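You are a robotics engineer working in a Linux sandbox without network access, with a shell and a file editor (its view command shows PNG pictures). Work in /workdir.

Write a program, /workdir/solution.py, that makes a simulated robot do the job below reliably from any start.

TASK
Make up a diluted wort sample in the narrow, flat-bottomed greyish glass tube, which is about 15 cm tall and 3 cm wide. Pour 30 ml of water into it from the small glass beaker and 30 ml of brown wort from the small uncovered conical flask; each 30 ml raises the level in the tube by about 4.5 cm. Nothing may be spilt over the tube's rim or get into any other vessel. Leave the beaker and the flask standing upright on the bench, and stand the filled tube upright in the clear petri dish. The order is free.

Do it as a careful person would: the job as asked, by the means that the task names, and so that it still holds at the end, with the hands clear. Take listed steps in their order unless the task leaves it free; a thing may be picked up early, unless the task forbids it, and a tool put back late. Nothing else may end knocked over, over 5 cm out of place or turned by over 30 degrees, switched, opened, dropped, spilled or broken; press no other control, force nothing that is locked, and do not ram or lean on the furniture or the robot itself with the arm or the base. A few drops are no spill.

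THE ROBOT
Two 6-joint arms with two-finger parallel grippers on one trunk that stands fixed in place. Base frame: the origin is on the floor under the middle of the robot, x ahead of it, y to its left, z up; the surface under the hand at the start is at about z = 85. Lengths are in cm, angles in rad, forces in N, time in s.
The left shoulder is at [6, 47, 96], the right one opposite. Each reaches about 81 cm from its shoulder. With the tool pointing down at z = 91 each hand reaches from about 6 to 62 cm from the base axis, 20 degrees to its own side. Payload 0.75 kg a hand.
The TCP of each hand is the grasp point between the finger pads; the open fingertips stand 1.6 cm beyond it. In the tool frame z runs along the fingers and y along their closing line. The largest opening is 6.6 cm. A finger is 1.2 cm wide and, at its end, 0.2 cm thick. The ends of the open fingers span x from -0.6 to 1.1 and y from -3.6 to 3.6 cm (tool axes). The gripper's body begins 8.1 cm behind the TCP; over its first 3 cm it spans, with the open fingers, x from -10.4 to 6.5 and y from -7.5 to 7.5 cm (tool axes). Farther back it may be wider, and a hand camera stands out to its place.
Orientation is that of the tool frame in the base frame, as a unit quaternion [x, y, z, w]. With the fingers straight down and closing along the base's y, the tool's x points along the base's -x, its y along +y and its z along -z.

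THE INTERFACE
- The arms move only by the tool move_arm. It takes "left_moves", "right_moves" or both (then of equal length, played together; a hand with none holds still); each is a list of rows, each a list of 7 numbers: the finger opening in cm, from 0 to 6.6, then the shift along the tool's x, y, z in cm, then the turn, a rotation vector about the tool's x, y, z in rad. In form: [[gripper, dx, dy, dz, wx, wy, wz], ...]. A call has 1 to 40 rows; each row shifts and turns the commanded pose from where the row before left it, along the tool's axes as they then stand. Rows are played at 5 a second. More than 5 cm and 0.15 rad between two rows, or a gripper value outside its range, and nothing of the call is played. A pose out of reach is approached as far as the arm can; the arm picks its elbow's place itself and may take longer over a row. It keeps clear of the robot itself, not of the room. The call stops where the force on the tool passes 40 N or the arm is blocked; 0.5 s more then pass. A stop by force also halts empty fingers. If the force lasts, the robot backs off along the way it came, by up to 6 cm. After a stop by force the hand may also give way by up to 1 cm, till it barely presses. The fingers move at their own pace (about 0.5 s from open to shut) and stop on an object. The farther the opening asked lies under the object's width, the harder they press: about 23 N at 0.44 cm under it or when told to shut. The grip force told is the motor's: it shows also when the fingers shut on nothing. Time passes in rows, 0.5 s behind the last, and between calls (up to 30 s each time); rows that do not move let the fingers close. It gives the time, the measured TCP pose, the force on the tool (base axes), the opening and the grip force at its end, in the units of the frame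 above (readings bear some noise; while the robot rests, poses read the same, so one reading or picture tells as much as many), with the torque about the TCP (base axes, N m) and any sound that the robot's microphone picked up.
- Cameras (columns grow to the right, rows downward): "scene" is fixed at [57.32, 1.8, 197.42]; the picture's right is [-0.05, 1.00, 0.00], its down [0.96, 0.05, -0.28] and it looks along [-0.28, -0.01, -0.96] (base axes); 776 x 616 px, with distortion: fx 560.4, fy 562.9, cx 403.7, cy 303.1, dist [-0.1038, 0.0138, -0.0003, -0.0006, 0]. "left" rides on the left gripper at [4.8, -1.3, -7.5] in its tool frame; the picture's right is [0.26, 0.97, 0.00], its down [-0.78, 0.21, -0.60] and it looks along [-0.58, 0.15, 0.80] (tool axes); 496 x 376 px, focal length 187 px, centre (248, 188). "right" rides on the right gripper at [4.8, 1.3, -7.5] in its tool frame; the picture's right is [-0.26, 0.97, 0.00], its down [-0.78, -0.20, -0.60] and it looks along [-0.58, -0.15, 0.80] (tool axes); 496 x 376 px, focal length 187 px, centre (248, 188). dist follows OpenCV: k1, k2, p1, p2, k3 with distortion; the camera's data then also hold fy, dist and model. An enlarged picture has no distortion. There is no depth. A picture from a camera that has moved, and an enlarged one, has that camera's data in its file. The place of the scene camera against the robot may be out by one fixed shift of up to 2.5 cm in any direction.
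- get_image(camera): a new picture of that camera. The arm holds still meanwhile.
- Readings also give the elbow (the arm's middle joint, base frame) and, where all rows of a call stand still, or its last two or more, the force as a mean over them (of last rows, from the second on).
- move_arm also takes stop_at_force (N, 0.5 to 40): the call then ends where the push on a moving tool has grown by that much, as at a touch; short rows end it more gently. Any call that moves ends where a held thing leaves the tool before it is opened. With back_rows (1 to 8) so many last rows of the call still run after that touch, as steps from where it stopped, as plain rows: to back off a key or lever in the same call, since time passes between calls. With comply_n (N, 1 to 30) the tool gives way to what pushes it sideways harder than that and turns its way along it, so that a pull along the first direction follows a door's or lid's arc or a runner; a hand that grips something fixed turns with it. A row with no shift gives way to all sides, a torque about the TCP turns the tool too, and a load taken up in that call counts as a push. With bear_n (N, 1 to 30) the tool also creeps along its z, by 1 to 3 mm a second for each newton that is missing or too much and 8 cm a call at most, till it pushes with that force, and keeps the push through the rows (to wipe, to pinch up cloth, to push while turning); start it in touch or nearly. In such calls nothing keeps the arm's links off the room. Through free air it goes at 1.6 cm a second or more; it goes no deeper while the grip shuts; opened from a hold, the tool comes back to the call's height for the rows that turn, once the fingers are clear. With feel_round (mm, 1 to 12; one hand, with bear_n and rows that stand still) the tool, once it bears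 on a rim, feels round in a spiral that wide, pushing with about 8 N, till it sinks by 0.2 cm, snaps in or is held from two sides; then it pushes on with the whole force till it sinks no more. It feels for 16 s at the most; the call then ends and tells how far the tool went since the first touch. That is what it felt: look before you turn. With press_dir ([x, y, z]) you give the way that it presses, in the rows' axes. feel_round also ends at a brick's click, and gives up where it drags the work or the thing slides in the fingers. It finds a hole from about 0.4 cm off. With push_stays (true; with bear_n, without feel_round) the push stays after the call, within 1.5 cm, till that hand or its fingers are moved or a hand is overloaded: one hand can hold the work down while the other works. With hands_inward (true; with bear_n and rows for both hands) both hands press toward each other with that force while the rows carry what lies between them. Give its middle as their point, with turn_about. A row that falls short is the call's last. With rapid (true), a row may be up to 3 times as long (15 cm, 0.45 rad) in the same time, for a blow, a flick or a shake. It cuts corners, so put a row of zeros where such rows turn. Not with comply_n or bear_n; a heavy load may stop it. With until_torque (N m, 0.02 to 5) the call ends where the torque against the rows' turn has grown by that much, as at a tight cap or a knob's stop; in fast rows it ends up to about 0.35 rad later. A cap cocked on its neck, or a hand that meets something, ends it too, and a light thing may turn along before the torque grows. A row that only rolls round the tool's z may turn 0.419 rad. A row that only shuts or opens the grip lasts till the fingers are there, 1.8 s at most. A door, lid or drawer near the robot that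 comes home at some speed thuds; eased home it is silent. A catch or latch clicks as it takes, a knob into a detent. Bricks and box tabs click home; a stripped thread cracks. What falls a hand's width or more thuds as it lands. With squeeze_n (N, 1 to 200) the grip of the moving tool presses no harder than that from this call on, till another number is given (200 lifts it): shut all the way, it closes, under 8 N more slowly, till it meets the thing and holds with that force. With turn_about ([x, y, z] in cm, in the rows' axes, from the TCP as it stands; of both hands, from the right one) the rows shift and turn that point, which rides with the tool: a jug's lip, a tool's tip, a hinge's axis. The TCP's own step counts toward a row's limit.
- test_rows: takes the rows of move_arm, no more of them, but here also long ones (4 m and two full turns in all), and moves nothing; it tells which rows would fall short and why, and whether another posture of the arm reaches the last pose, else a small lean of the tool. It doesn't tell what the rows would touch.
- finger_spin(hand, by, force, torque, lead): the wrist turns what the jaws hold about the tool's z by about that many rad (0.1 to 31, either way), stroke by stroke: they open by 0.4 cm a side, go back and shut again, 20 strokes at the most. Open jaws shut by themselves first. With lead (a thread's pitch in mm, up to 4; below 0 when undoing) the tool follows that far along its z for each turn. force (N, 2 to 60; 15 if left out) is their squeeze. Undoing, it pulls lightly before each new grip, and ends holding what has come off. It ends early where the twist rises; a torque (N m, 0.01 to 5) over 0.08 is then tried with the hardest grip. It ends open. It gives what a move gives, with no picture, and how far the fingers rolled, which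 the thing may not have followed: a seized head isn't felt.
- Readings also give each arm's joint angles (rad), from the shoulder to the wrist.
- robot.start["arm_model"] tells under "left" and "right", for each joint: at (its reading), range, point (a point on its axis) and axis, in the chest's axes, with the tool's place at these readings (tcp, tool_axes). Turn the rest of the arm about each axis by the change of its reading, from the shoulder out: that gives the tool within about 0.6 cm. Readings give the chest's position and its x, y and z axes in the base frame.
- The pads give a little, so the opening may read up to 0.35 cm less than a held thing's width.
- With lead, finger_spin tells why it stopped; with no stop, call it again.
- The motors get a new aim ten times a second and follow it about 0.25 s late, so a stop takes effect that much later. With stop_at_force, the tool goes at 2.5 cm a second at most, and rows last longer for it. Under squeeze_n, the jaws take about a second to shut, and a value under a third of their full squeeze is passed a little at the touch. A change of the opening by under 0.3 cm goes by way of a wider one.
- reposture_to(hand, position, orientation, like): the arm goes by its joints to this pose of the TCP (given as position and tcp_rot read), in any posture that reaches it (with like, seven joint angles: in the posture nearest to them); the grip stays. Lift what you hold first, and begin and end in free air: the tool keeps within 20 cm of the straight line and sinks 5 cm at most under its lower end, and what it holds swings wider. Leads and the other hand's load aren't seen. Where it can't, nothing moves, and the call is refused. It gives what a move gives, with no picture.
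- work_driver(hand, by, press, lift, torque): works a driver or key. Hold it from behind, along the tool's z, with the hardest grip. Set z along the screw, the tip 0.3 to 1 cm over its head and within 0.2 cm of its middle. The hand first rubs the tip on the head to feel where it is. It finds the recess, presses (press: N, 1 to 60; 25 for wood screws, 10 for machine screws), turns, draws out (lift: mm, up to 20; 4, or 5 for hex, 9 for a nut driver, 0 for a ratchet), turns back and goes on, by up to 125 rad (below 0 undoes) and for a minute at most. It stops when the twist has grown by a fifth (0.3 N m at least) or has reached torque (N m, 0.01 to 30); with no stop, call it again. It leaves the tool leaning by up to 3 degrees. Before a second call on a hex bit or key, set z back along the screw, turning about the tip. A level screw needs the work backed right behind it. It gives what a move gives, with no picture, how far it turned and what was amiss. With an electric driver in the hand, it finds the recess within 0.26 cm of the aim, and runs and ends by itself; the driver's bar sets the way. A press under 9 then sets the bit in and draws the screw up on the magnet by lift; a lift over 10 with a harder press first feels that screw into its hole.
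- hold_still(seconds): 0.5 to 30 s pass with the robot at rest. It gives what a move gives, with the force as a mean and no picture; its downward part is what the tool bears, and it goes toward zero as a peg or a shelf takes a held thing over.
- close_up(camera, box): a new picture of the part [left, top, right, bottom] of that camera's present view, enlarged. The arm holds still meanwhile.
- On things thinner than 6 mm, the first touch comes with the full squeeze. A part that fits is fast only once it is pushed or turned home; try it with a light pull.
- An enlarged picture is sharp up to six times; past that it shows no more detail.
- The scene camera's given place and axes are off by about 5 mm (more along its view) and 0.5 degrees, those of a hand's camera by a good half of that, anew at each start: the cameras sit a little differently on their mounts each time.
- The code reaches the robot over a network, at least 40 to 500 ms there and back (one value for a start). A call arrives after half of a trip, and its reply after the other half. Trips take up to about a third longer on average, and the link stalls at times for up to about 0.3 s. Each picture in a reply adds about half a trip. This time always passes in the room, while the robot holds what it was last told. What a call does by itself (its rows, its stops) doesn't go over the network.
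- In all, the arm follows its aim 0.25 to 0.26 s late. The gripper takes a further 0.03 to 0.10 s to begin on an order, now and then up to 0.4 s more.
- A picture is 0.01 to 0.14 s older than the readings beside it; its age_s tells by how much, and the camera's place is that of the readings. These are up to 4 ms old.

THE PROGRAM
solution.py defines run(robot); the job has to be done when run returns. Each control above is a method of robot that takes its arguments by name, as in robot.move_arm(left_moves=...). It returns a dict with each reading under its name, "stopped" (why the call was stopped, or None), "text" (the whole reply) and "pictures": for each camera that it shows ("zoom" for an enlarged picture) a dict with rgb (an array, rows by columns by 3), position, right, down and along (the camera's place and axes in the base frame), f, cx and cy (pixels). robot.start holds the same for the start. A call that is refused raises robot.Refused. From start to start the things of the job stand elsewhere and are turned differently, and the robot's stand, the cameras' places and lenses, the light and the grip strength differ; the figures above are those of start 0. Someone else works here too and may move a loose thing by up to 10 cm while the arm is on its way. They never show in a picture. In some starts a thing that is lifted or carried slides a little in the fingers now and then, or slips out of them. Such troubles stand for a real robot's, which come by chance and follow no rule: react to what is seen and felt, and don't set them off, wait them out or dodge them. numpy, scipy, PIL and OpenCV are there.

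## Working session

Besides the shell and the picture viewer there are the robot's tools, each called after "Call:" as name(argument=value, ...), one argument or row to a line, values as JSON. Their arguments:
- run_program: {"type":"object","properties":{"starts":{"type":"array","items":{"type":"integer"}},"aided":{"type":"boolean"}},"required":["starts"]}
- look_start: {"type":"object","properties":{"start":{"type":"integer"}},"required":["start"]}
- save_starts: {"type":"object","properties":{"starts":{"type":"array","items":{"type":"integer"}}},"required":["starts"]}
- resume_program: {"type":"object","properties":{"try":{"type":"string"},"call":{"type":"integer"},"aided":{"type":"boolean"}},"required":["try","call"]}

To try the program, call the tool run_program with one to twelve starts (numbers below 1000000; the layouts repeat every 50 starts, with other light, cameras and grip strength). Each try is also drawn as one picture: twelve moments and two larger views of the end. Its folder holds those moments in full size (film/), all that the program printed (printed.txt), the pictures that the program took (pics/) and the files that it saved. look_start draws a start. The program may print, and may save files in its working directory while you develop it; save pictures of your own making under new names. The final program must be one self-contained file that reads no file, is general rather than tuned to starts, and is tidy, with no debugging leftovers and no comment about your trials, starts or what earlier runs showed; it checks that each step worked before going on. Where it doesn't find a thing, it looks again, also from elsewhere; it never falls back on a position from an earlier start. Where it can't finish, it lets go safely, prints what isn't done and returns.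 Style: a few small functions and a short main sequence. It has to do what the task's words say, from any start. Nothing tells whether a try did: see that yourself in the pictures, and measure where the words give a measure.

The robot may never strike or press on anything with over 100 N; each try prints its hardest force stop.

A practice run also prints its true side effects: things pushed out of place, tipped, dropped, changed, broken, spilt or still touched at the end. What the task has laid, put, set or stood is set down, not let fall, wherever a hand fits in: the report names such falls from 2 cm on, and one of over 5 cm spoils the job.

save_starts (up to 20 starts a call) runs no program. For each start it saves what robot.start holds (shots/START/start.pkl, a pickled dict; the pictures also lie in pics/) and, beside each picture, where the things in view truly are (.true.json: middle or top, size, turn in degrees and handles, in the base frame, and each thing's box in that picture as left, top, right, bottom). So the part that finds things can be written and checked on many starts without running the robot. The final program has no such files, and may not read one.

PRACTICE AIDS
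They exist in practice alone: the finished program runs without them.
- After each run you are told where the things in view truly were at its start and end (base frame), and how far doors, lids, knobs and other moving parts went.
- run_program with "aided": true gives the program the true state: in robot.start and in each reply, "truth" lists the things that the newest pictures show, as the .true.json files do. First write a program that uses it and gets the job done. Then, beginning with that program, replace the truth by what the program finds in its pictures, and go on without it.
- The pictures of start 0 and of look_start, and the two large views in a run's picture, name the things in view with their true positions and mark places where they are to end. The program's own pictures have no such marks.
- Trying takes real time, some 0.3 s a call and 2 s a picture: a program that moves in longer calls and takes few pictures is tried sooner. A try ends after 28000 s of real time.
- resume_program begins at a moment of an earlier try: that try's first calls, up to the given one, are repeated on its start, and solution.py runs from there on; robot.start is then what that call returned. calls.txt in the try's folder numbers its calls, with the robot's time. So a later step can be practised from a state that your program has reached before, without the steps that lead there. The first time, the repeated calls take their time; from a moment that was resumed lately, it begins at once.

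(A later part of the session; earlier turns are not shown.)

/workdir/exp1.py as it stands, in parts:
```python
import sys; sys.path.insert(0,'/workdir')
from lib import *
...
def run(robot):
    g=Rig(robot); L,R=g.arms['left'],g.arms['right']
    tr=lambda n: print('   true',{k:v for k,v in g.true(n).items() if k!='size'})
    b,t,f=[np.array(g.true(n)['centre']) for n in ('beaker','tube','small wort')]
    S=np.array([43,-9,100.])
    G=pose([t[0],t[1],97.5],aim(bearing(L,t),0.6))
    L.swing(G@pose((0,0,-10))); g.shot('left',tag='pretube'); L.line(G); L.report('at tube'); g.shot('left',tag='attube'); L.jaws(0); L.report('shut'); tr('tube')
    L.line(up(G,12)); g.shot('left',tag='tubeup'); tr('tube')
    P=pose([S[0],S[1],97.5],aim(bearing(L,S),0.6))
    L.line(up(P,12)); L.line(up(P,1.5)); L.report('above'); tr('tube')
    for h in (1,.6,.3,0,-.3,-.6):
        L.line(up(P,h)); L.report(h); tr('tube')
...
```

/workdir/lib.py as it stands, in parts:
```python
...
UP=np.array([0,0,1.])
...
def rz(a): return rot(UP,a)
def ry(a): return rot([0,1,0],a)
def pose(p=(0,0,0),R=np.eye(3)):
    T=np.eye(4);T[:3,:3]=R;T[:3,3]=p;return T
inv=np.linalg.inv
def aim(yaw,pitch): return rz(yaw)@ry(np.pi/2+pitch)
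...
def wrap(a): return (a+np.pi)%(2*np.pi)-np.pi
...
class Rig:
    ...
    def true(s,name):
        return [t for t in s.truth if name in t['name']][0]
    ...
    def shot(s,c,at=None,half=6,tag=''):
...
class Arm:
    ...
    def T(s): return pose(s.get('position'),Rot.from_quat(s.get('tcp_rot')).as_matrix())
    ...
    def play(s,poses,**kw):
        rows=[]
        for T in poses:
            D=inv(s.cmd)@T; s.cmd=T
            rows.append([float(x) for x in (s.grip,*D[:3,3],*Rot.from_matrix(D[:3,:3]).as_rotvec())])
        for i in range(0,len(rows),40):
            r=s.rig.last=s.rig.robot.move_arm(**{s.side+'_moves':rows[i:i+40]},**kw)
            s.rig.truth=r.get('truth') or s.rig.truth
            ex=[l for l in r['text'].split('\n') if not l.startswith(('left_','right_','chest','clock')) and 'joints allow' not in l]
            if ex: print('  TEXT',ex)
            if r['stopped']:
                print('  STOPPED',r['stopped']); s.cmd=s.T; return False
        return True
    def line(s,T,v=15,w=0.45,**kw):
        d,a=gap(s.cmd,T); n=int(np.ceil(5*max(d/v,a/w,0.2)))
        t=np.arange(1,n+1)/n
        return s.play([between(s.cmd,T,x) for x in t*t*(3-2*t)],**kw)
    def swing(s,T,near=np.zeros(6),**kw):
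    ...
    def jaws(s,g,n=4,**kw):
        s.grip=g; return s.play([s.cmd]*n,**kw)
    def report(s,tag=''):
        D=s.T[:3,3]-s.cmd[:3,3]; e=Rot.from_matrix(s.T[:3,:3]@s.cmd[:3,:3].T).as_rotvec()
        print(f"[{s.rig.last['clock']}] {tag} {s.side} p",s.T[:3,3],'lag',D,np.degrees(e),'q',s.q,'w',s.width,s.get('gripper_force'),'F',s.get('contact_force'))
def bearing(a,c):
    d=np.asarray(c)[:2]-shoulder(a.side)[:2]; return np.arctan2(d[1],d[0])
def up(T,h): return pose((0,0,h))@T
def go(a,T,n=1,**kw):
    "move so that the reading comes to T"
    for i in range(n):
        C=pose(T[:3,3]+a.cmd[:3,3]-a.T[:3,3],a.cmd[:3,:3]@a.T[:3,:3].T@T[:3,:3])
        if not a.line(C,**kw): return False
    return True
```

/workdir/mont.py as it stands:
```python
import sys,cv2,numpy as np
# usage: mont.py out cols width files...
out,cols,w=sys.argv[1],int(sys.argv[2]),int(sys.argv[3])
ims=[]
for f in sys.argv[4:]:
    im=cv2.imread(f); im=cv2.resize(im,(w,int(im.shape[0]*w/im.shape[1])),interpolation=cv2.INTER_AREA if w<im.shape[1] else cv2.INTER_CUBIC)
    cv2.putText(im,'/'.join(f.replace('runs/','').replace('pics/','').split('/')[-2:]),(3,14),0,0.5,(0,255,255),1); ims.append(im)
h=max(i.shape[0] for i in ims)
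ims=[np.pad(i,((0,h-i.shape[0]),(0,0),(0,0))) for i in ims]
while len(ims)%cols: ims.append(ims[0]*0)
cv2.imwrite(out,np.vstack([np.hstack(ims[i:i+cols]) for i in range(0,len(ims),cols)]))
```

```bash
cd /workdir; cat > solution.py <<'E'
import sys; sys.path.insert(0,'/workdir')
from lib import *
def run(robot):
    g=Rig(robot); L,R=g.arms['left'],g.arms['right']
    tr=lambda n: print('   true',[v for k,v in g.true(n).items() if k!='size'])
    def pick(a,n,z,pitch):
        for i in range(3):
            g.shot('scene'); c=np.array(g.true(n)['centre'])
            G=pose([c[0],c[1],z],aim(bearing(a,c),pitch)); a.grip=6.6
            a.swing(up(G@pose((0,0,-7)),6)); go(a,G@pose((0,0,-6))); g.shot(a.side)
            c=np.array(g.true(n)['centre']); G=pose([c[0],c[1],z],aim(bearing(a,c),pitch))
            go(a,G,2); a.jaws(0); a.report('shut'); tr(n)
            hold=inv(pose([c[0],c[1],85],rz(bearing(a,c)-np.pi/2)))@a.T
            if a.line(up(a.cmd,13),v=5): return hold
    S=np.array([43,-9,100.])
    pick(L,'tube',97.5,0.6)
    P=pose([S[0],S[1],97.3],aim(bearing(L,S),0.6))
    L.line(up(P,12)); go(L,up(P,1.5)); go(L,P); L.jaws(6.6); L.line(L.cmd@pose((0,0,-10))); tr('tube')
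    S[:2]=g.true('tube')['centre'][:2]
    L.line(up(L.cmd,8),v=20)
    hold=pick(L,'small wort',97.2,0.26)
    Rm=aim(np.radians(80),np.radians(60)); C=S+[-20*np.cos(1.3),-20*np.sin(1.3),10]
    R.swing(pose(C-Rm@R.mount[:3,3],Rm)); R.report('obs'); g.shot('right',tag='obs')
    def at(tilt,h,back=0.5):
        Y=rz(bearing(L,S)-np.pi/2)
        return pose(S+h*UP-back*Y[:,0],Y@ry(np.radians(tilt)))@pose((-1.9,0,-14.2))@hold
    go(L,at(0,11,5),v=10); tr('small wort')
    go(L,at(50,5,3),w=0.25); tr('small wort')
    for tilt in (65,70,73,75,77,78,79,80,81,82):
        go(L,at(tilt,2.2),v=3,w=0.08); L.report(tilt); tr('small wort')
        g.shot('scene',S,7,tilt); g.shot('right',S-4*UP,11,tilt)
    pickle.dump((L.cmd,R.cmd,S,hold),open('/workdir/st2.pkl','wb'))
E
```

```text
(no output)
```

Call:
run_program(
  starts=[50],
  aided=true,
)

```text
start 50: the program ran to its end; ended at 77 s after 57 calls; force stops 0; side effects: flask tipped; flask is still touched; something was spilt; picture: runs/009_start50/film.png
truly, at the start (base frame, cm): small beaker middle [35.2, 1.8, 89.8], turned 123.0 degrees; comparison tube middle [34.9, 12.5, 92.5], turned -115.0 degrees; culture bench top [55.0, -30.0, 85.0], turned -180.0 degrees; small wort flask middle [40.4, 22.5, 92.1], turned 70.0 degrees; petri dish middle [55.5, -13.8, 85.7], turned -137.0 degrees; paper cover middle [47.2, 53.0, 101.0], turned -177.0 degrees; paper cover middle [35.5, 69.6, 101.3], turned -177.0 degrees; paper cover middle [39.3, 42.3, 89.3], turned 180.0 degrees; paper cover middle [47.1, 64.5, 100.9], turned -155.0 degrees; thin glass rod middle [56.9, -55.8, 109.2], turned 180.0 degrees; large wort flask middle [47.2, 53.0, 93.8], turned -177.0 degrees; indicator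 flask middle [56.4, -56.0, 104.5], turned 180.0 degrees; hot plate dial middle [44.4, -63.5, 93.1], turned to 0.0 degrees (shut 0.0, open 270.0); large wort flask middle [35.5, 69.6, 93.8], turned -177.0 degrees; large water flask middle [47.1, 64.5, 93.8], turned -155.0 degrees; bath lid middle [64.8, 39.5, 104.4], turned -126.0 degrees
truly, at the end (base frame, cm): small beaker middle [35.2, 1.8, 89.8], turned 123.0 degrees; comparison tube middle [43.3, -9.0, 92.5], turned -126.0 degrees; culture bench top [55.0, -30.0, 85.0], turned -180.0 degrees; small wort flask middle [49.8, -4.3, 102.9], turned 101.0 degrees; petri dish middle [55.5, -13.8, 85.7], turned -137.0 degrees; bath power button middle [55.4, 16.7, 95.2], slid to -0.0 (shut 0.0, open 0.2); bath temperature dial middle [54.7, 22.4, 94.9], turned to 0.0 degrees (shut 0.0, open 300.0); bath ring middle [64.8, 21.9, 103.2], turned -180.0 degrees; bath lid middle [64.8, 21.9, 104.4], turned -132.0 degrees; thin glass rod middle [56.9, -55.8, 109.2], turned 180.0 degrees; indicator flask middle [56.4, -56.0, 104.5], turned 180.0 degrees; marker pen middle [75.0, -30.0, 85.9], turned -180.0 degrees; hot plate middle [56.7, -57.5, 90.0], turned 180.0 degrees; hot plate dial middle [44.4, -63.5, 93.1], turned to 0.0 degrees (shut 0.0, open 270.0); bath ring middle [79.6, 21.9, 103.2], turned -180.0 degrees; bath lid middle [79.6, 21.9, 104.4], turned -155.0 degrees
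truly, parts that move: hot plate dial turns from 0 (shut) to 270 (open) degrees: 0 at the start, 0 to 0 on the way, 0 at the end; bath power button slides from 0 (shut) to 2 (open) mm: -0 at the start, -0 to -0 on the way, -0 at the end; bath temperature dial turns from 0 (shut) to 300 (open) degrees: 0 at the start, 0 to 0 on the way, 0 at the end; second bench drawer slides from 0 (shut) to 360 (open) mm: 30 at the start, 30 to 30 on the way, 30 at the end
arm can: row 8 (row 8: the arm can't take that pose from this posture; short by 0.3 cm and 0.052 rad)"]
   true ['small wort flask', [49.8, -4.4, 103.3], 49.0, 20, [94.7, 111.8]]
[57.2] 65 left p [ 43.85  -8.6  105.63] lag [-1.26 -0.91  4.88] [-17.75  28.73  -0.79] q [-1.06  0.53  1.42  2.23  0.4  -1.19] w 3.2 27.8 F [0.9, 1.0, 2.1]
   true ['small wort flask', [47.7, -5.8, 103.2], 64.0, 66, [95.6, 110.9]]
[60.3] 70 left p [ 44.1   -8.45 103.25] lag [-2.85 -1.97  4.91] [-18.24  27.7   -1.1 ] q [-1.06  0.57  1.46  2.42  0.51 -1.27] w 3.2 27.7 F [1.6, -2.8, 7.1]
   true ['small wort flask', [48.1, -5.5, 101.5], 75.0, 73, [94.4, 108.6]]
[62.6] 73 left p [ 45.49  -7.56 103.18] lag [-3.   -2.1   4.73] [-19.21  27.28  -1.68] q [-1.03  0.58  1.47  2.5   0.51 -1.31] w 3.2 27.9 F [-0.2, -2.0, 8.5]
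   true ['small wort flask', [49.5, -4.6, 101.6], 80.0, 75, [94.7, 108.5]]
[64.7] 75 left p [ 45.73  -7.32 103.18] lag [-2.87 -1.97  4.47] [-19.99  27.47  -1.18] q [-1.03  0.57  1.47  2.46  0.51 -1.24] w 3.2 27.4 F [-4.5, 4.7, 5.8]
   true ['small wort flask', [49.8, -4.3, 101.8], 82.0, 77, [95.1, 108.5]]
[66.8] 77 left p [ 45.85  -7.34 103.25] lag [-2.59 -1.83  4.19] [-19.44  27.77  -0.8 ] q [-1.03  0.57  1.46  2.46  0.49 -1.19] w 3.2 27.7 F [-3.3, 3.5, 5.7]
   true ['small wort flask', [49.9, -4.3, 102.1], 86.0, 79, [95.7, 108.5]]
[68.7] 78 left p [ 45.71  -7.47 103.32] lag [-2.43 -1.82  3.94] [-18.49  27.83  -1.3 ] q [-1.02  0.57  1.47  2.5   0.49 -1.2 ] w 3.2 27.1 F [3.8, -7.5, 6.3]
   true ['small wort flask', [49.9, -4.5, 102.3], 89.0, 81, [96.0, 108.5]]
[70.6] 79 left p [ 45.91  -7.24 103.34] lag [-2.04 -1.55  3.66] [-18.23  28.37  -0.84] q [-1.02  0.57  1.47  2.48  0.51 -1.18] w 3.2 27.6 F [2.2, -0.2, 5.1]
   true ['small wort flask', [50.0, -4.2, 102.3], 90.0, 81, [96.1, 108.5]]
[72.6] 80 left p [ 45.69  -7.36 103.37] lag [-1.86 -1.4   3.37] [-17.68  28.43  -0.73] q [-1.03  0.57  1.47  2.49  0.52 -1.16] w 3.2 27.3 F [2.1, -1.4, 2.7]
   true ['small wort flask', [49.8, -4.3, 102.5], 94.0, 83, [96.4, 108.5]]
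[74.2] 81 left p [ 45.64  -7.38 103.38] lag [-1.71 -1.25  3.05] [-17.31  28.87  -0.54] q [-1.03  0.57  1.47  2.49  0.52 -1.15] w 3.2 27.6 F [-1.9, 5.0, 1.3]
   true ['small wort flask', [49.8, -4.3, 102.5], 96.0, 83, [96.6, 108.5]]
[76.1] 82 left p [ 45.59  -7.43 103.56] lag [-1.58 -1.14  2.87] [-17.22  29.1   -0.34] q [-1.03  0.57  1.47  2.49  0.53 -1.14] w 3.2 27.4 F [-1.7, 6.0, 0.5]
   true ['small wort flask', [49.7, -4.3, 102.8], 100.0, 84, [96.9, 108.7]]
```

```bash
cd /workdir; head -12 runs/009_start50/printed.txt; python3 mont.py m.png 4 480 runs/009_start50/s0{06,07,08,09,10,11,12,13,14,15,16,17,20,21,24,25}*.jpg
```

```text
[9.8] shut left p [35.01 12.36 97.51] lag [-0.21  0.17 -0.22] [ 0.89  0.04 -0.23] q [-0.87 -0.05  2.25  0.06 -0.03 -0.06] w 2.88 32.4 F [-4.1, 4.8, 1.2]
   true ['comparison tube', [35.0, 12.5, 92.5], -115.0, 1, [85.0, 100.0]]
   true ['comparison tube', [43.0, -9.0, 92.5], -122.0, 0, [85.0, 100.0]]
[31.5] shut left p [40.49 22.38 97.08] lag [-0.01  0.29 -0.32] [0.5  0.48 0.21] q [-0.63 -0.03  2.52 -0.02 -0.66  0.02] w 3.36 33.1 F [-5.8, 6.2, 1.0]
   true ['small wort flask', [40.4, 22.5, 92.2], 70.0, 1, [85.0, 99.3]]
[38.8] obs right p [ 40.36 -20.99 106.29] lag [ 0.01 -0.24  0.36] [-0.6  -0.43 -0.12] q [ 0.47  0.02  1.63  0.43  1.2  -1.03] w 6.6 0.0 F [2.1, -1.3, 6.9]
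   true ['small wort flask', [48.8, -4.8, 103.7], 48.0, 4, [96.2, 111.2]]
  TEXT ["left hand out of reach, approached as far as the arm can: row 8 (row 8: the arm can't take that pose from this posture; short by 0.3 cm and 0.052 rad)"]
   true ['small wort flask', [49.8, -4.4, 103.3], 49.0, 20, [94.7, 111.8]]
[57.2] 65 left p [ 43.85  -8.6  105.63] lag [-1.26 -0.91  4.88] [-17.75  28.73  -0.79] q [-1.06  0.53  1.42  2.23  0.4  -1.19] w 3.2 27.8 F [0.9, 1.0, 2.1]
   true ['small wort flask', [47.7, -5.8, 103.2], 64.0, 66, [95.6, 110.9]]
[60.3] 70 left p [ 44.1   -8.45 103.25] lag [-2.85 -1.97  4.91] [-18.24  27.7   -1.1 ] q [-1.06  0.57  1.46  2.42  0.51 -1.27] w 3.2 27.7 F [1.6, -2.8, 7.1]
```

View /workdir/m.png

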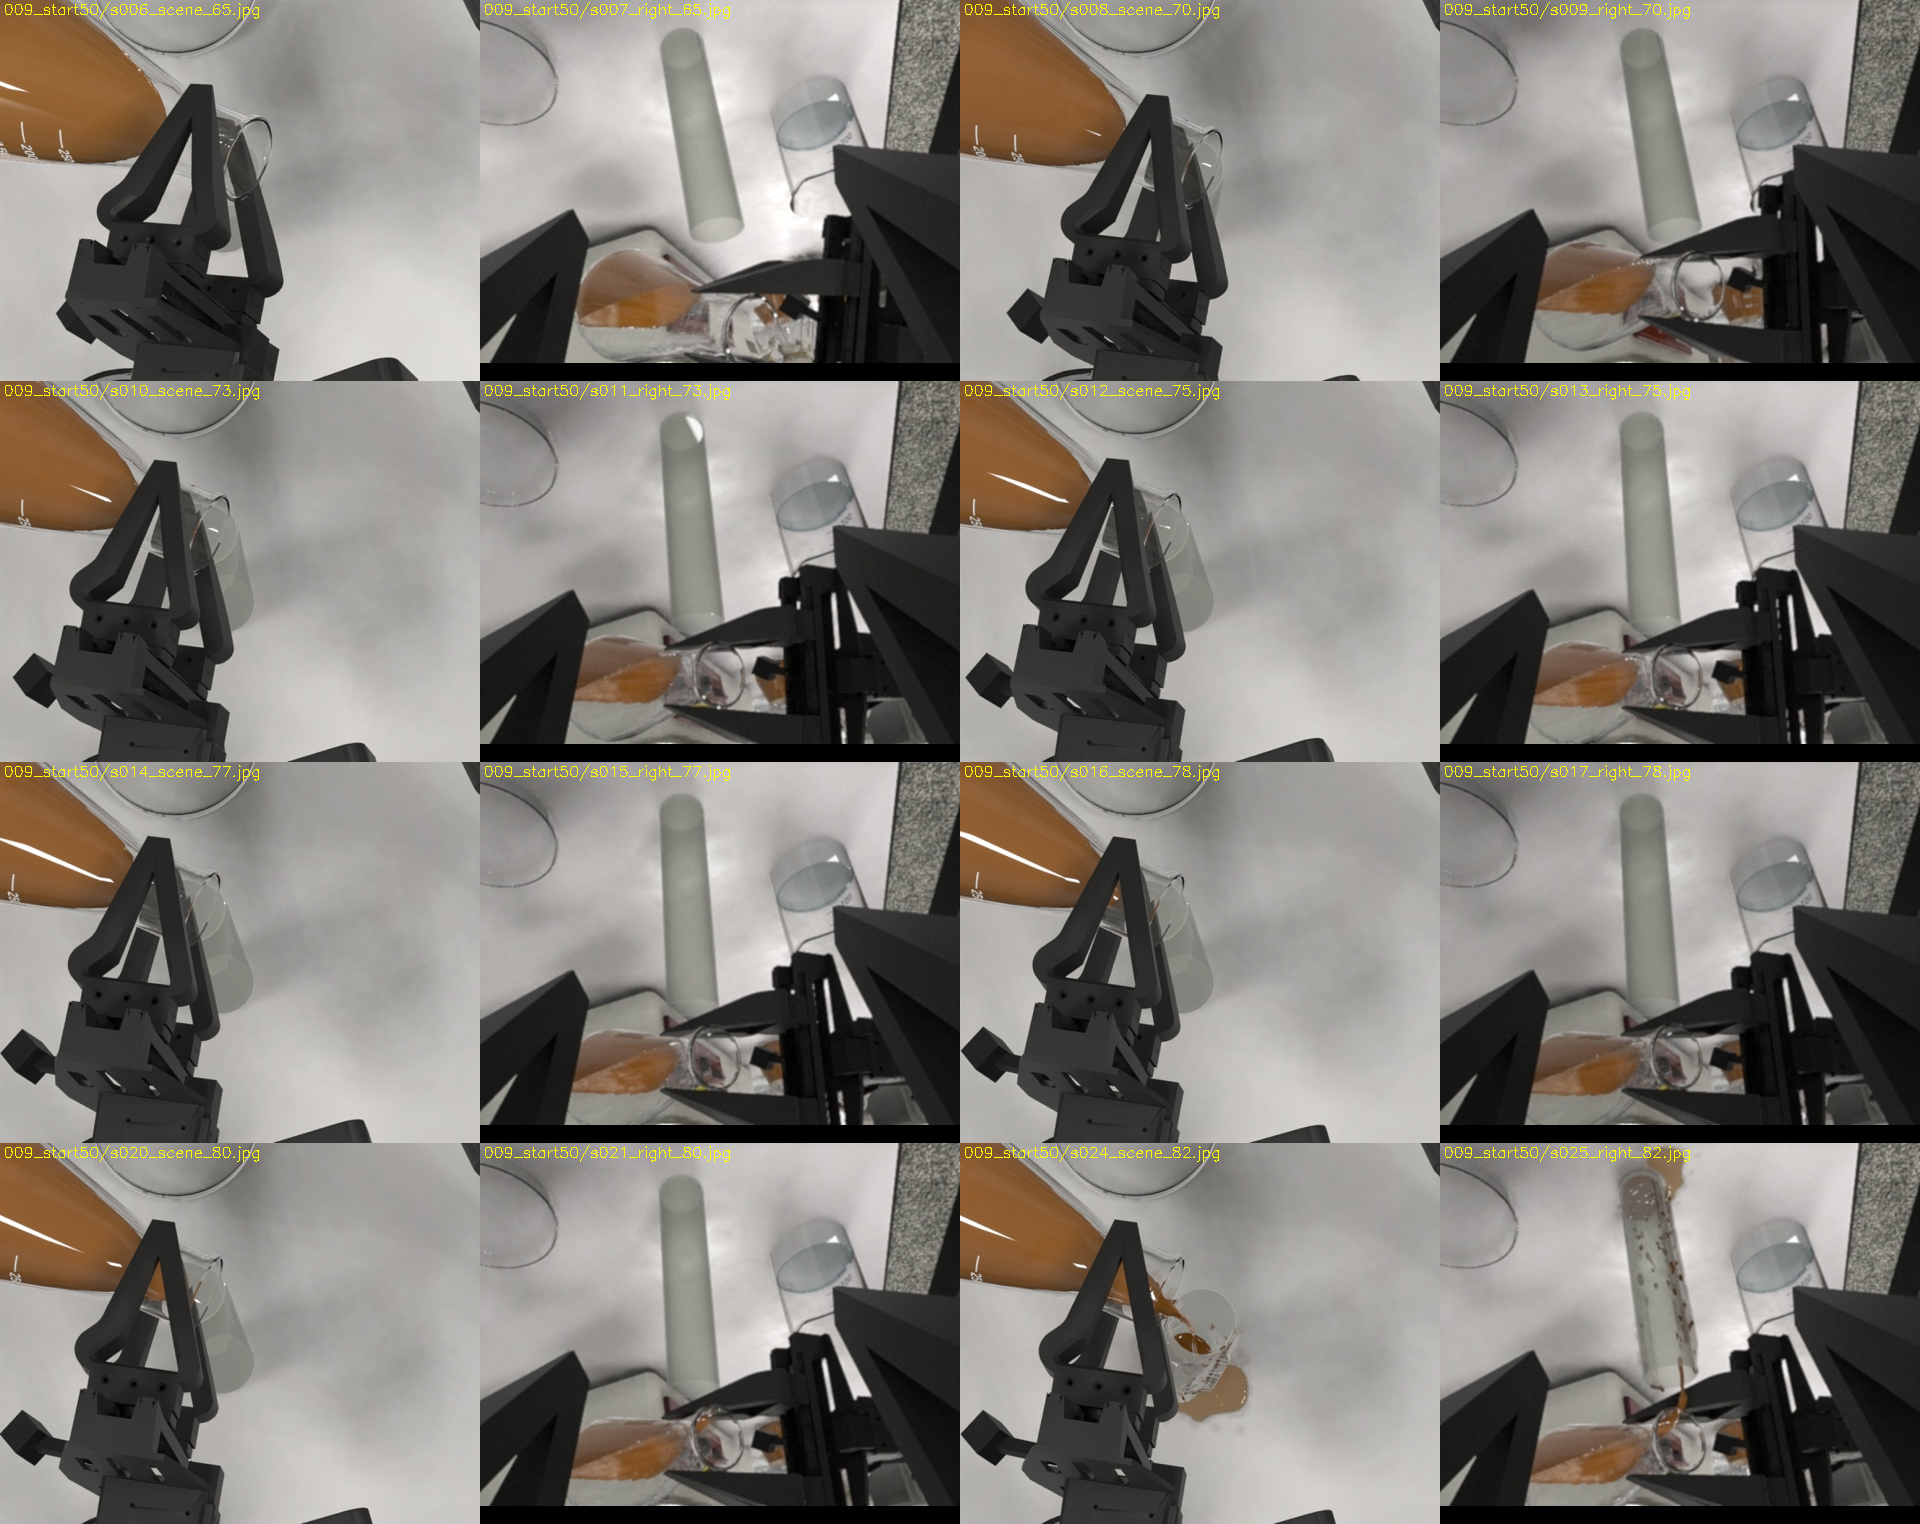

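```bash
cd /workdir; python3 mont.py m.png 2 930 runs/009_start50/s0{22,23,24,25}*.jpg
```

```text
(no output)
```

View /workdir/m.png

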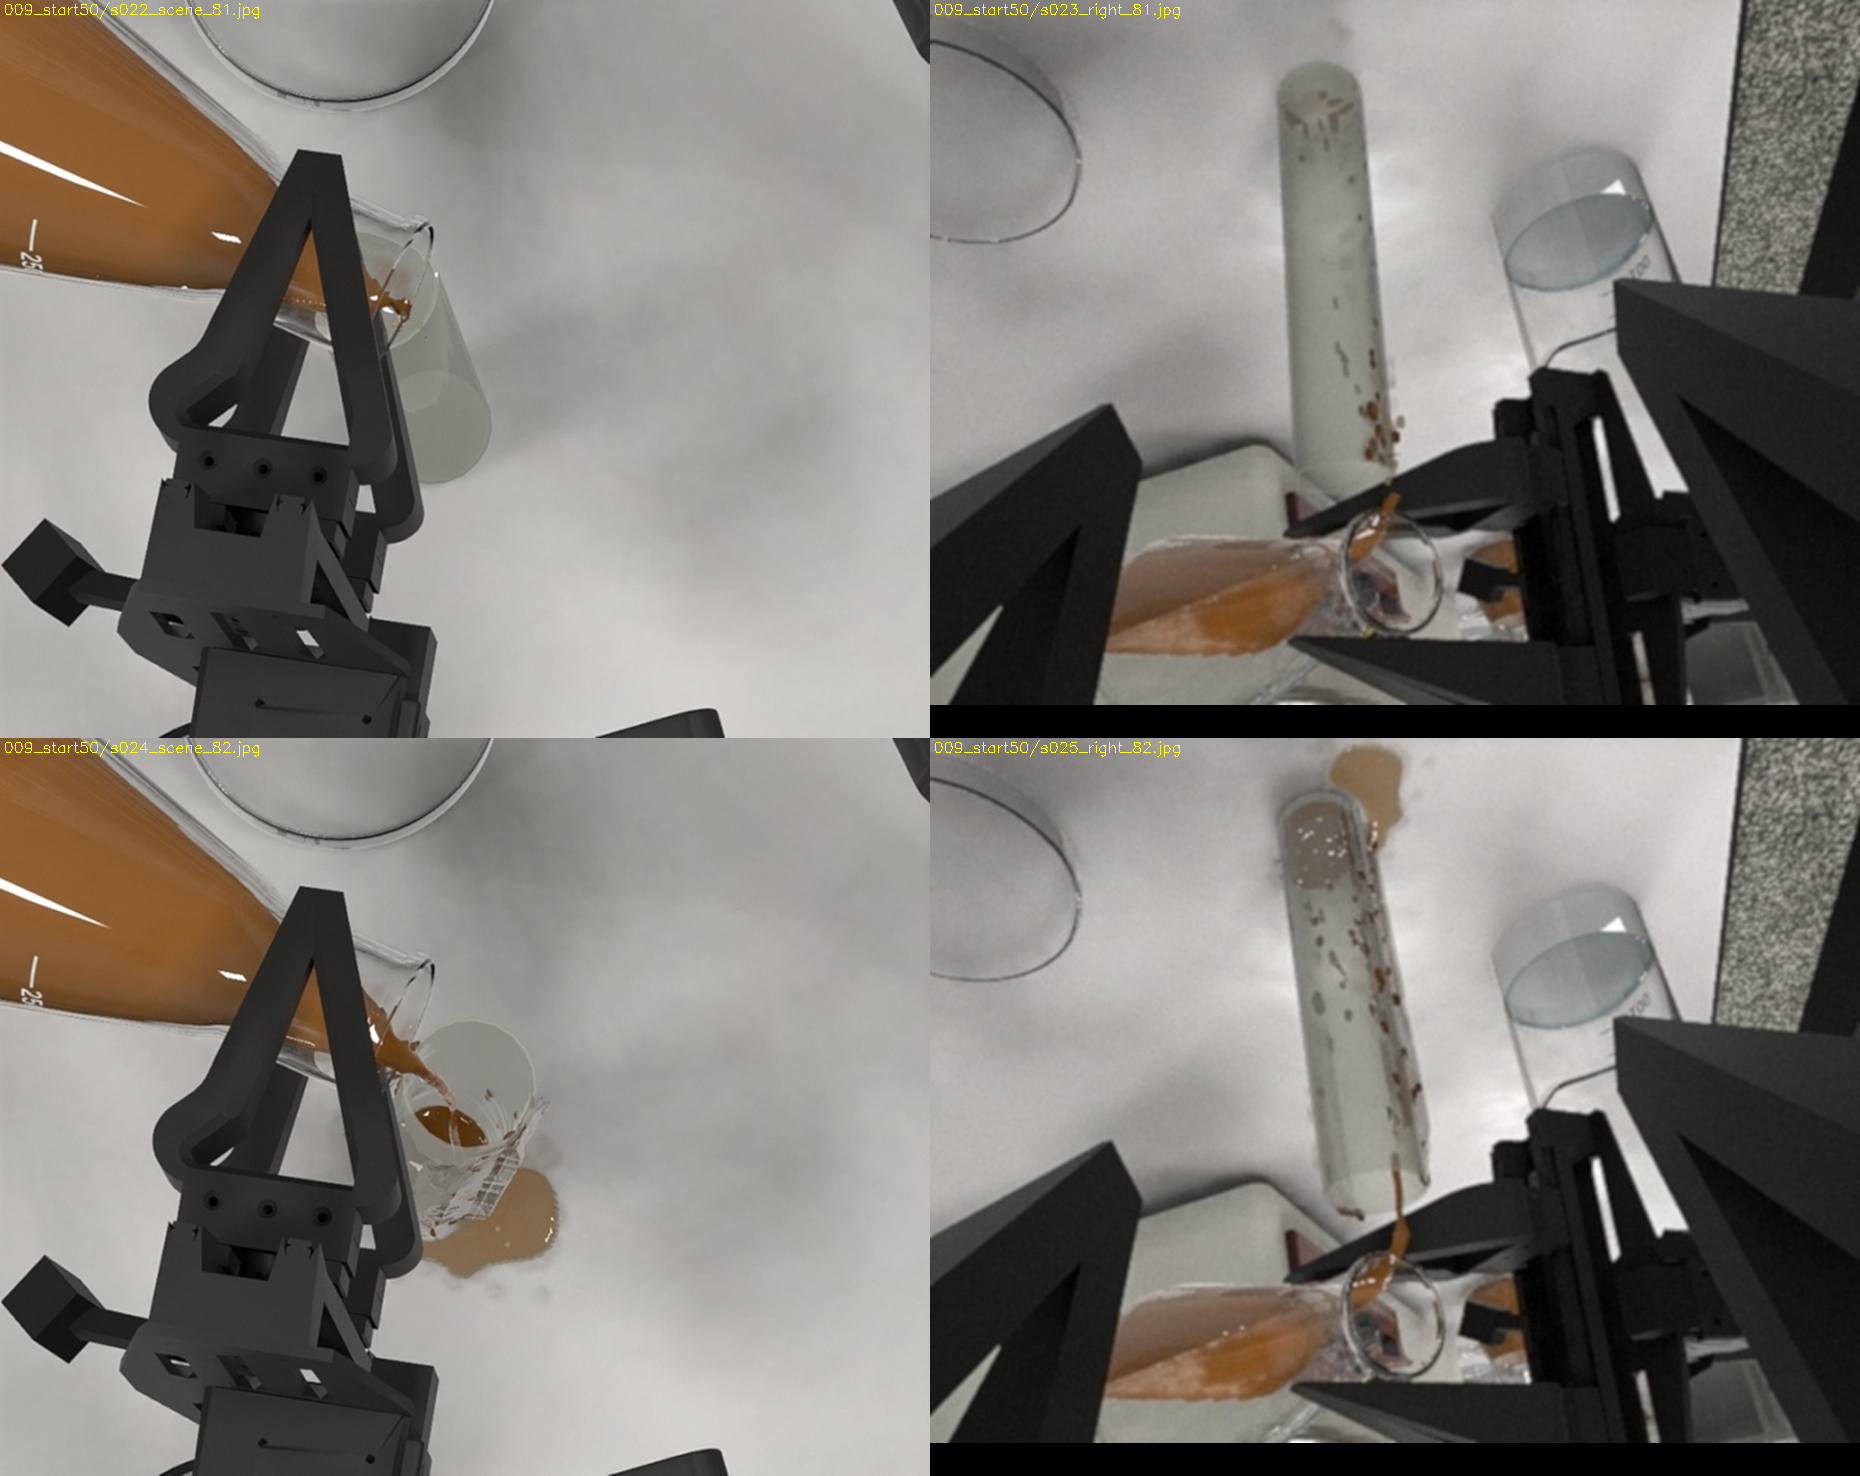

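```bash
cd /workdir; python3 - <<'E'
import re
s=open('lib.py').read()
s=s.replace("if r['stopped']:\n","if r['stopped'] or ex:\n")
open('lib.py','w').write(s)
import numpy as np
# onset angles
def vol(prof,lip,tilt):
    h=np.linspace(0.2,prof[-1][0],600); r=np.interp(h,*np.array(prof).T)
    t=np.radians(tilt); z=lip[0]*np.cos(t)-lip[1]*np.sin(t)
    x=np.clip((h*np.cos(t)-z)/np.sin(t)/r,-1,1)
    return np.trapezoid(r*r*(np.arccos(x)-x*np.sqrt(1-x*x)),h)
for t in range(50,86,2): print(t, round(vol([(0,3.3),(9.6,3.3)],(9.1,3.3),t),1), round(vol([(0,3.3),(9.6,3.3)],(9.1+.25/np.cos(np.radians(t)),3.3),t),1))
E
cat > solution.py <<'E'
import sys; sys.path.insert(0,'/workdir')
from lib import *
rad=np.radians
def run(robot):
    g=Rig(robot); L,R=g.arms['left'],g.arms['right']
    tr=lambda n: print('   true',[v for k,v in g.true(n).items() if k!='size'])
    def pick(a,n,grasp,opening=6.6):
        for i in range(3):
            g.shot('scene'); c=np.array(g.true(n)['centre'])
            G=pose([c[0],c[1],85])@grasp; a.grip=opening
            a.line(up(G@pose((0,0,-7)),12),v=15,w=0.45); go(a,G@pose((0,0,-6))); g.shot(a.side); g.shot('scene',c,9,'pre')
            c=np.array(g.true(n)['centre']); G=pose([c[0],c[1],85])@grasp
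            go(a,G,2); tr(n); a.jaws(0); a.report('shut'); tr(n)
            hold=inv(pose([c[0],c[1],85]))@a.T
            if a.line(up(a.cmd,17),v=7): tr(n); a.report('up'); return hold
    b=np.array(g.true('beaker')['centre']); sp=rad(g.true('beaker')['yaw']+180)
    yaw=bearing(R,b)+rad(26)
    print('spout off by',np.degrees(wrap(sp-yaw-np.pi/2)))
    hold=pick(R,'beaker',pose(R=rz(yaw))@pose((0,-3.4,8.0),aim(0,rad(50))),4.5)
    hold=pose(R=rz(-yaw-np.pi/2))@hold
    g.shot('right',tag='held'); g.shot('scene',R.T[:3,3],9,'held')
    go(R,pose((38,-25,102),rz(rad(120)))@hold,v=8,w=0.3); tr('beaker')
    S=np.array([39,-4,100.])
    t=np.array(g.true('tube')['centre'])
    pick(L,'tube',pose((0,0,12.7),aim(bearing(L,t)+rad(35),0.6)))
    P=pose([S[0],S[1],97.5],aim(bearing(L,S)+rad(25),0.6))
    L.line(up(P,17)); go(L,up(P,1.5)); go(L,P); L.report('place'); L.jaws(6.6); L.line(L.cmd@pose((0,0,-8))); tr('tube')
    S[:2]=g.true('tube')['centre'][:2]
    L.line(up(L.cmd,10),v=15)
    psi=bearing(R,S)-rad(25); h=psi+rad(138)
    def obs(az):
        Rm=aim(az+np.pi,rad(55)); C=S+[23*np.cos(az),23*np.sin(az),12]
        L.line(pose(C-Rm@L.mount[:3,3],Rm)); L.report('obs')
    obs(psi+rad(130)); g.shot('left',tag='obs')
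    def at(tilt,z,back=0.5):
        Y=rz(h)
        return pose(S+z*UP-back*Y[:,0],Y@ry(np.radians(tilt)))@pose((-3.75,0,-9.6))@hold
    go(R,at(0,11,8),v=8,w=.3); tr('beaker')
    go(R,at(45,6,4),w=0.25); tr('beaker'); R.report()
    go(R,at(55,2.5),2,v=3,w=0.1); tr('beaker'); R.report()
    g.shot('left',tag='obs');g.shot('left',S+3*UP,7); g.shot('right')
    obs(psi+rad(70)); g.shot('left',tag='obs');g.shot('left',S+3*UP,7)
    for tilt in (58,60,62,63,64,65,66,67,68,69,70,71,72):
        go(R,at(tilt,2.0),v=3,w=0.03); R.report(tilt); tr('beaker')
        g.shot('scene',S,7,tilt); g.shot('left',S-3*UP,12,tilt)
    go(R,at(45,4),w=0.2); robot.hold_still(seconds=2);g.shot('scene',S,10,tilt); g.shot('left',S-3*UP,12,tilt)
E
```

```text
50 169.9 183.2
52 160.0 173.9
54 149.1 163.6
56 137.7 152.5
58 126.1 141.0
60 114.8 129.4
62 103.7 118.1
64 92.9 107.0
66 82.5 96.2
68 72.5 85.8
70 63.0 75.9
72 53.9 66.3
74 45.3 57.2
76 37.3 48.5
78 29.7 40.3
80 22.7 32.6
82 16.3 25.5
84 10.7 19.0
```

Call:
run_program(
  starts=[1,50],
  aided=true,
)

```text
start 1: the program ran to its end; ended at 120 s after 82 calls; force stops 0; side effects: beaker tipped; beaker is still touched; picture: runs/010_start1/film.png
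truly, at the start (base frame, cm): small beaker middle [37.3, -5.4, 89.8], turned -11.0 degrees; comparison tube middle [48.1, 7.6, 92.5], turned 161.0 degrees; culture bench top [60.0, -35.0, 85.0], turned 180.0 degrees; small wort flask middle [45.7, 17.9, 92.1], turned -92.0 degrees; petri dish middle [61.4, -0.5, 85.7], turned 84.0 degrees; paper cover middle [40.5, 64.6, 101.3], turned -177.0 degrees; paper cover middle [52.2, 48.0, 101.0], turned -177.0 degrees; paper cover middle [52.1, 59.5, 100.9], turned -156.0 degrees; paper cover middle [44.3, 37.3, 89.3], turned 180.0 degrees; large wort flask middle [40.5, 64.6, 93.8], turned -177.0 degrees; large wort flask middle [52.2, 48.0, 93.8], turned -177.0 degrees; large water flask middle [52.1, 59.5, 93.8], turned -156.0 degrees; bath lid middle [69.8, 52.1, 104.4], turned -160.0 degrees; bath ring middle [69.8, 52.1, 103.2], turned 180.0 degrees; large water flask middle [52.4, 72.5, 93.8], turned -157.0 degrees; bath lid middle [69.8, 34.5, 104.4], turned -126.0 degrees
truly, at the end (base frame, cm): small beaker middle [45.4, -5.7, 103.5], turned -16.0 degrees; comparison tube middle [39.0, -3.8, 92.5], turned 136.0 degrees; culture bench top [60.0, -35.0, 85.0], turned 180.0 degrees; small wort flask middle [45.7, 17.9, 92.1], turned -92.0 degrees; petri dish middle [61.4, -0.5, 85.7], turned 84.0 degrees; bath power button middle [60.4, 11.7, 95.2], slid to -0.0 (shut 0.0, open 0.2); bath temperature dial middle [59.7, 17.4, 94.9], turned to 0.0 degrees (shut 0.0, open 300.0); bath lid middle [69.8, 16.9, 104.4], turned -132.0 degrees; bath ring middle [69.8, 16.9, 103.2], turned 180.0 degrees; paper cover middle [44.3, 37.3, 89.3], turned 180.0 degrees
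truly, parts that move: bath power button slides from 0 (shut) to 2 (open) mm: -0 at the start, -0 to -0 on the way, -0 at the end; bath temperature dial turns from 0 (shut) to 300 (open) degrees: 0 at the start, 0 to 0 on the way, 0 at the end; third bench drawer slides from 0 (shut) to 360 (open) mm: 0 at the start, 0 to 0 on the way, 0 at the end; second bench drawer slides from 0 (shut) to 360 (open) mm: 30 at the start, 30 to 30 on the way, 30 at the end
09.6]]
[80.0] 62 right p [ 43.85  -4.79 107.83] lag [-0.02 -0.08  0.21] [0.24 0.08 0.08] q [ 0.99  0.17  1.73 -1.41  0.44  0.33] w 0.7 32.5 F [0.2, -1.8, 1.7]
   true ['small beaker', [45.9, -5.5, 103.7], -18.0, 64, [97.9, 109.6]]
[83.1] 63 right p [ 43.83  -4.69 107.68] lag [ 0.01 -0.08  0.19] [ 0.52  0.09 -0.18] q [ 0.99  0.18  1.73 -1.46  0.46  0.37] w 0.7 33.3 F [0.7, -2.6, 2.5]
   true ['small beaker', [45.9, -5.4, 103.6], -19.0, 65, [97.9, 109.4]]
[86.2] 64 right p [ 43.75  -4.59 107.71] lag [ 0.06 -0.01  0.14] [ 0.34  0.28 -0.13] q [ 1.    0.18  1.73 -1.48  0.46  0.38] w 0.7 33.0 F [3.6, 1.8, 2.9]
   true ['small beaker', [45.9, -5.4, 103.7], -18.0, 66, [98.0, 109.4]]
[89.3] 65 right p [ 43.65  -4.6  107.64] lag [ 0.1   0.02 -0.07] [ 0.02  0.5  -0.1 ] q [ 1.    0.18  1.74 -1.52  0.47  0.41] w 0.7 32.7 F [4.7, 2.9, 3.0]
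   true ['small beaker', [45.9, -5.4, 103.7], -18.0, 67, [98.1, 109.3]]
[92.3] 66 right p [ 43.55  -4.52 107.81] lag [ 0.14  0.11 -0.17] [ 0.15  0.4  -0.  ] q [ 1.01  0.18  1.75 -1.58  0.48  0.46] w 0.7 32.9 F [5.1, 4.4, 2.5]
   true ['small beaker', [45.9, -5.3, 103.9], -19.0, 68, [98.3, 109.5]]
[95.2] 67 right p [ 43.4   -4.54 107.62] lag [ 0.14  0.16 -0.53] [-0.14  0.5   0.13] q [ 1.02  0.18  1.76 -1.61  0.49  0.47] w 0.7 32.8 F [6.3, 6.1, 1.1]
   true ['small beaker', [45.8, -5.4, 103.8], -18.0, 69, [98.3, 109.3]]
[98.3] 68 right p [ 43.32  -4.56 107.62] lag [ 0.15  0.15 -0.97] [-0.42  1.04  0.26] q [ 1.02  0.18  1.76 -1.63  0.5   0.48] w 0.7 32.9 F [4.2, 7.0, -0.5]
   true ['small beaker', [45.7, -5.4, 103.8], -18.0, 70, [98.4, 109.3]]
[101.7] 69 right p [ 43.25  -4.57 108.06] lag [ 0.2   0.12 -1.02] [-0.81  0.89 -0.12] q [ 1.03  0.18  1.77 -1.66  0.52  0.5 ] w 0.7 32.8 F [6.3, 6.7, -0.2]
   true ['small beaker', [45.8, -5.4, 104.4], -20.0, 72, [99.0, 109.7]]
[104.5] 70 right p [ 43.14  -4.47 108.16] lag [ 0.24  0.15 -1.05] [-0.72  1.02 -0.11] q [ 1.03  0.18  1.77 -1.7   0.53  0.53] w 0.7 32.6 F [5.1, 6.3, -1.8]
   true ['small beaker', [45.7, -5.2, 104.5], -21.0, 72, [99.1, 109.9]]
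[107.7] 71 right p [ 42.98  -4.43 108.31] lag [ 0.23  0.2  -0.98] [-0.38  1.05 -0.17] q [ 1.03  0.18  1.78 -1.74  0.54  0.56] w 0.7 33.3 F [7.9, 9.2, -0.3]
   true ['small beaker', [45.6, -5.2, 104.7], -22.0, 73, [99.4, 110.0]]
[110.8] 72 right p [ 42.88  -4.46 108.43] lag [ 0.22  0.19 -0.86] [-0.48  0.56 -0.01] q [ 1.04  0.18  1.79 -1.77  0.55  0.58] w 0.7 33.0 F [7.4, 8.9, 0.7]
   true ['small beaker', [45.6, -5.2, 104.9], -22.0, 75, [99.7, 110.1]]

start 50: the program crashed; ended at 35 s after 25 calls; force stops 1, the hardest at 40 N; side effects: none; picture: runs/010_start50/film.png
truly, at the start (base frame, cm): small beaker middle [35.2, 1.8, 89.8], turned 123.0 degrees; comparison tube middle [34.9, 12.5, 92.5], turned -115.0 degrees; culture bench top [55.0, -30.0, 85.0], turned -180.0 degrees; small wort flask middle [40.4, 22.5, 92.1], turned 70.0 degrees; petri dish middle [55.5, -13.8, 85.7], turned -137.0 degrees; paper cover middle [47.2, 53.0, 101.0], turned -177.0 degrees; paper cover middle [35.5, 69.6, 101.3], turned -177.0 degrees; paper cover middle [39.3, 42.3, 89.3], turned 180.0 degrees; paper cover middle [47.1, 64.5, 100.9], turned -155.0 degrees; thin glass rod middle [56.9, -55.8, 109.2], turned 180.0 degrees; large wort flask middle [47.2, 53.0, 93.8], turned -177.0 degrees; indicator flask middle [56.4, -56.0, 104.5], turned 180.0 degrees; hot plate dial middle [44.4, -63.5, 93.1], turned to 0.0 degrees (shut 0.0, open 270.0); large wort flask middle [35.5, 69.6, 93.8], turned -177.0 degrees; large water flask middle [47.1, 64.5, 93.8], turned -155.0 degrees; bath lid middle [64.8, 39.5, 104.4], turned -126.0 degrees
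truly, at the end (base frame, cm): small beaker middle [39.7, 7.6, 89.8], turned 138.0 degrees; comparison tube middle [34.8, 13.1, 92.5], turned -114.0 degrees; culture bench top [55.0, -30.0, 85.0], turned -180.0 degrees; small wort flask middle [40.4, 22.5, 92.1], turned 70.0 degrees; petri dish middle [55.5, -13.8, 85.7], turned -137.0 degrees; bath power button middle [55.4, 16.7, 95.2], slid to -0.0 (shut 0.0, open 0.2); paper cover middle [47.2, 53.0, 101.0], turned -177.0 degrees; bath temperature dial middle [54.7, 22.4, 94.9], turned to 0.0 degrees (shut 0.0, open 300.0); paper cover middle [35.5, 69.6, 101.3], turned -177.0 degrees; paper cover middle [39.3, 42.3, 89.3], turned 180.0 degrees; paper cover middle [47.1, 64.5, 100.9], turned -155.0 degrees; bath lid middle [64.8, 21.9, 104.4], turned -132.0 degrees; bath ring middle [64.8, 21.9, 103.2], turned -180.0 degrees; large wort flask middle [47.2, 53.0, 93.8], turned -177.0 degrees; large wort flask middle [35.5, 69.6, 93.8], turned -177.0 degrees; large water flask middle [47.1, 64.5, 93.8], turned -155.0 degrees
truly, parts that move: hot plate dial turns from 0 (shut) to 270 (open) degrees: 0 at the start, 0 to 0 on the way, 0 at the end; bath power button slides from 0 (shut) to 2 (open) mm: -0 at the start, -0 to -0 on the way, -0 at the end; bath temperature dial turns from 0 (shut) to 300 (open) degrees: 0 at the start, 0 to 0 on the way, 0 at the end
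anded pose is now the measured one']
  STOPPED stopped in row 2 (right hand): the force on the tool passed its limit at 40 N (the readings are from after the stop); the commanded pose is now the measured one
   true ['small beaker', [36.2, 5.2, 89.8], 122.0, 0, [85.0, 94.6]]
  TEXT ['stops so far: 1, the hardest at 40 N']
  STOPPED None
[11.7] shut right p [39.08  1.91 96.11] lag [0. 0. 0.] [0. 0. 0.] q [ 0.84  0.46  1.43  0.66  0.69 -1.02] w 0.0 26.0 F [6.2, 4.7, 1.8]
   true ['small beaker', [36.5, 5.0, 89.8], 127.0, 0, [85.0, 94.6]]
  TEXT ['stops so far: 1, the hardest at 40 N']
  STOPPED None
  TEXT ['stops so far: 1, the hardest at 40 N']
  STOPPED None
  TEXT ['stops so far: 1, the hardest at 40 N']
  STOPPED None
  TEXT ['stops so far: 1, the hardest at 40 N']
  STOPPED None
   true ['small beaker', [36.4, 8.1, 89.8], 131.0, 0, [85.0, 94.6]]
  TEXT ['stops so far: 1, the hardest at 40 N']
  STOPPED None
[22.2] shut right p [39.77  4.46 92.41] lag [0. 0. 0.] [0. 0. 0.] q [ 0.87  0.62  1.26  0.57  0.76 -0.94] w 0.0 23.7 F [-13.2, -14.6, -0.9]
   true ['small beaker', [36.4, 8.1, 89.8], 131.0, 0, [85.0, 94.6]]
  TEXT ['stops so far: 1, the hardest at 40 N']
  STOPPED None
  TEXT ['stops so far: 1, the hardest at 40 N']
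  STOPPED None
  TEXT ['stops so far: 1, the hardest at 40 N']
  STOPPED None
  TEXT ['stops so far: 1, the hardest at 40 N']
  STOPPED None
   true ['small beaker', [36.4, 8.1, 89.8], 131.0, 0, [85.0, 94.6]]
  TEXT ['stops so far: 1, the hardest at 40 N']
  STOPPED None
[32.4] shut right p [39.69  7.74 94.43] lag [0. 0. 0.] [0. 0. 0.] q [ 0.91  0.68  1.1   0.51  0.8  -0.83] w 0.58 32.8 F [-9.0, -11.2, 1.1]
   true ['small beaker', [37.1, 7.4, 89.8], 147.0, 1, [85.0, 94.7]]
  TEXT ['stops so far: 1, the hardest at 40 N', 'stopped in row 11 (right hand): the held thing left the tool; the commanded pose is now the measured one']
  STOPPED stopped in row 11 (right hand): the held thing left the tool; the commanded pose is now the measured one
Traceback (most recent call last):
  File "solution.py", line 20, in run
    hold=pose(R=rz(-yaw-np.pi/2))@hold
         ~~~~~~~~~~~~~~~~~~~~~~~~^~~~~
ValueError: matmul: Input operand 1 does not have enough dimensions (has 0, gufunc core with signature (n?,k),(k,m?)->(n?,m?) requires 1)
```

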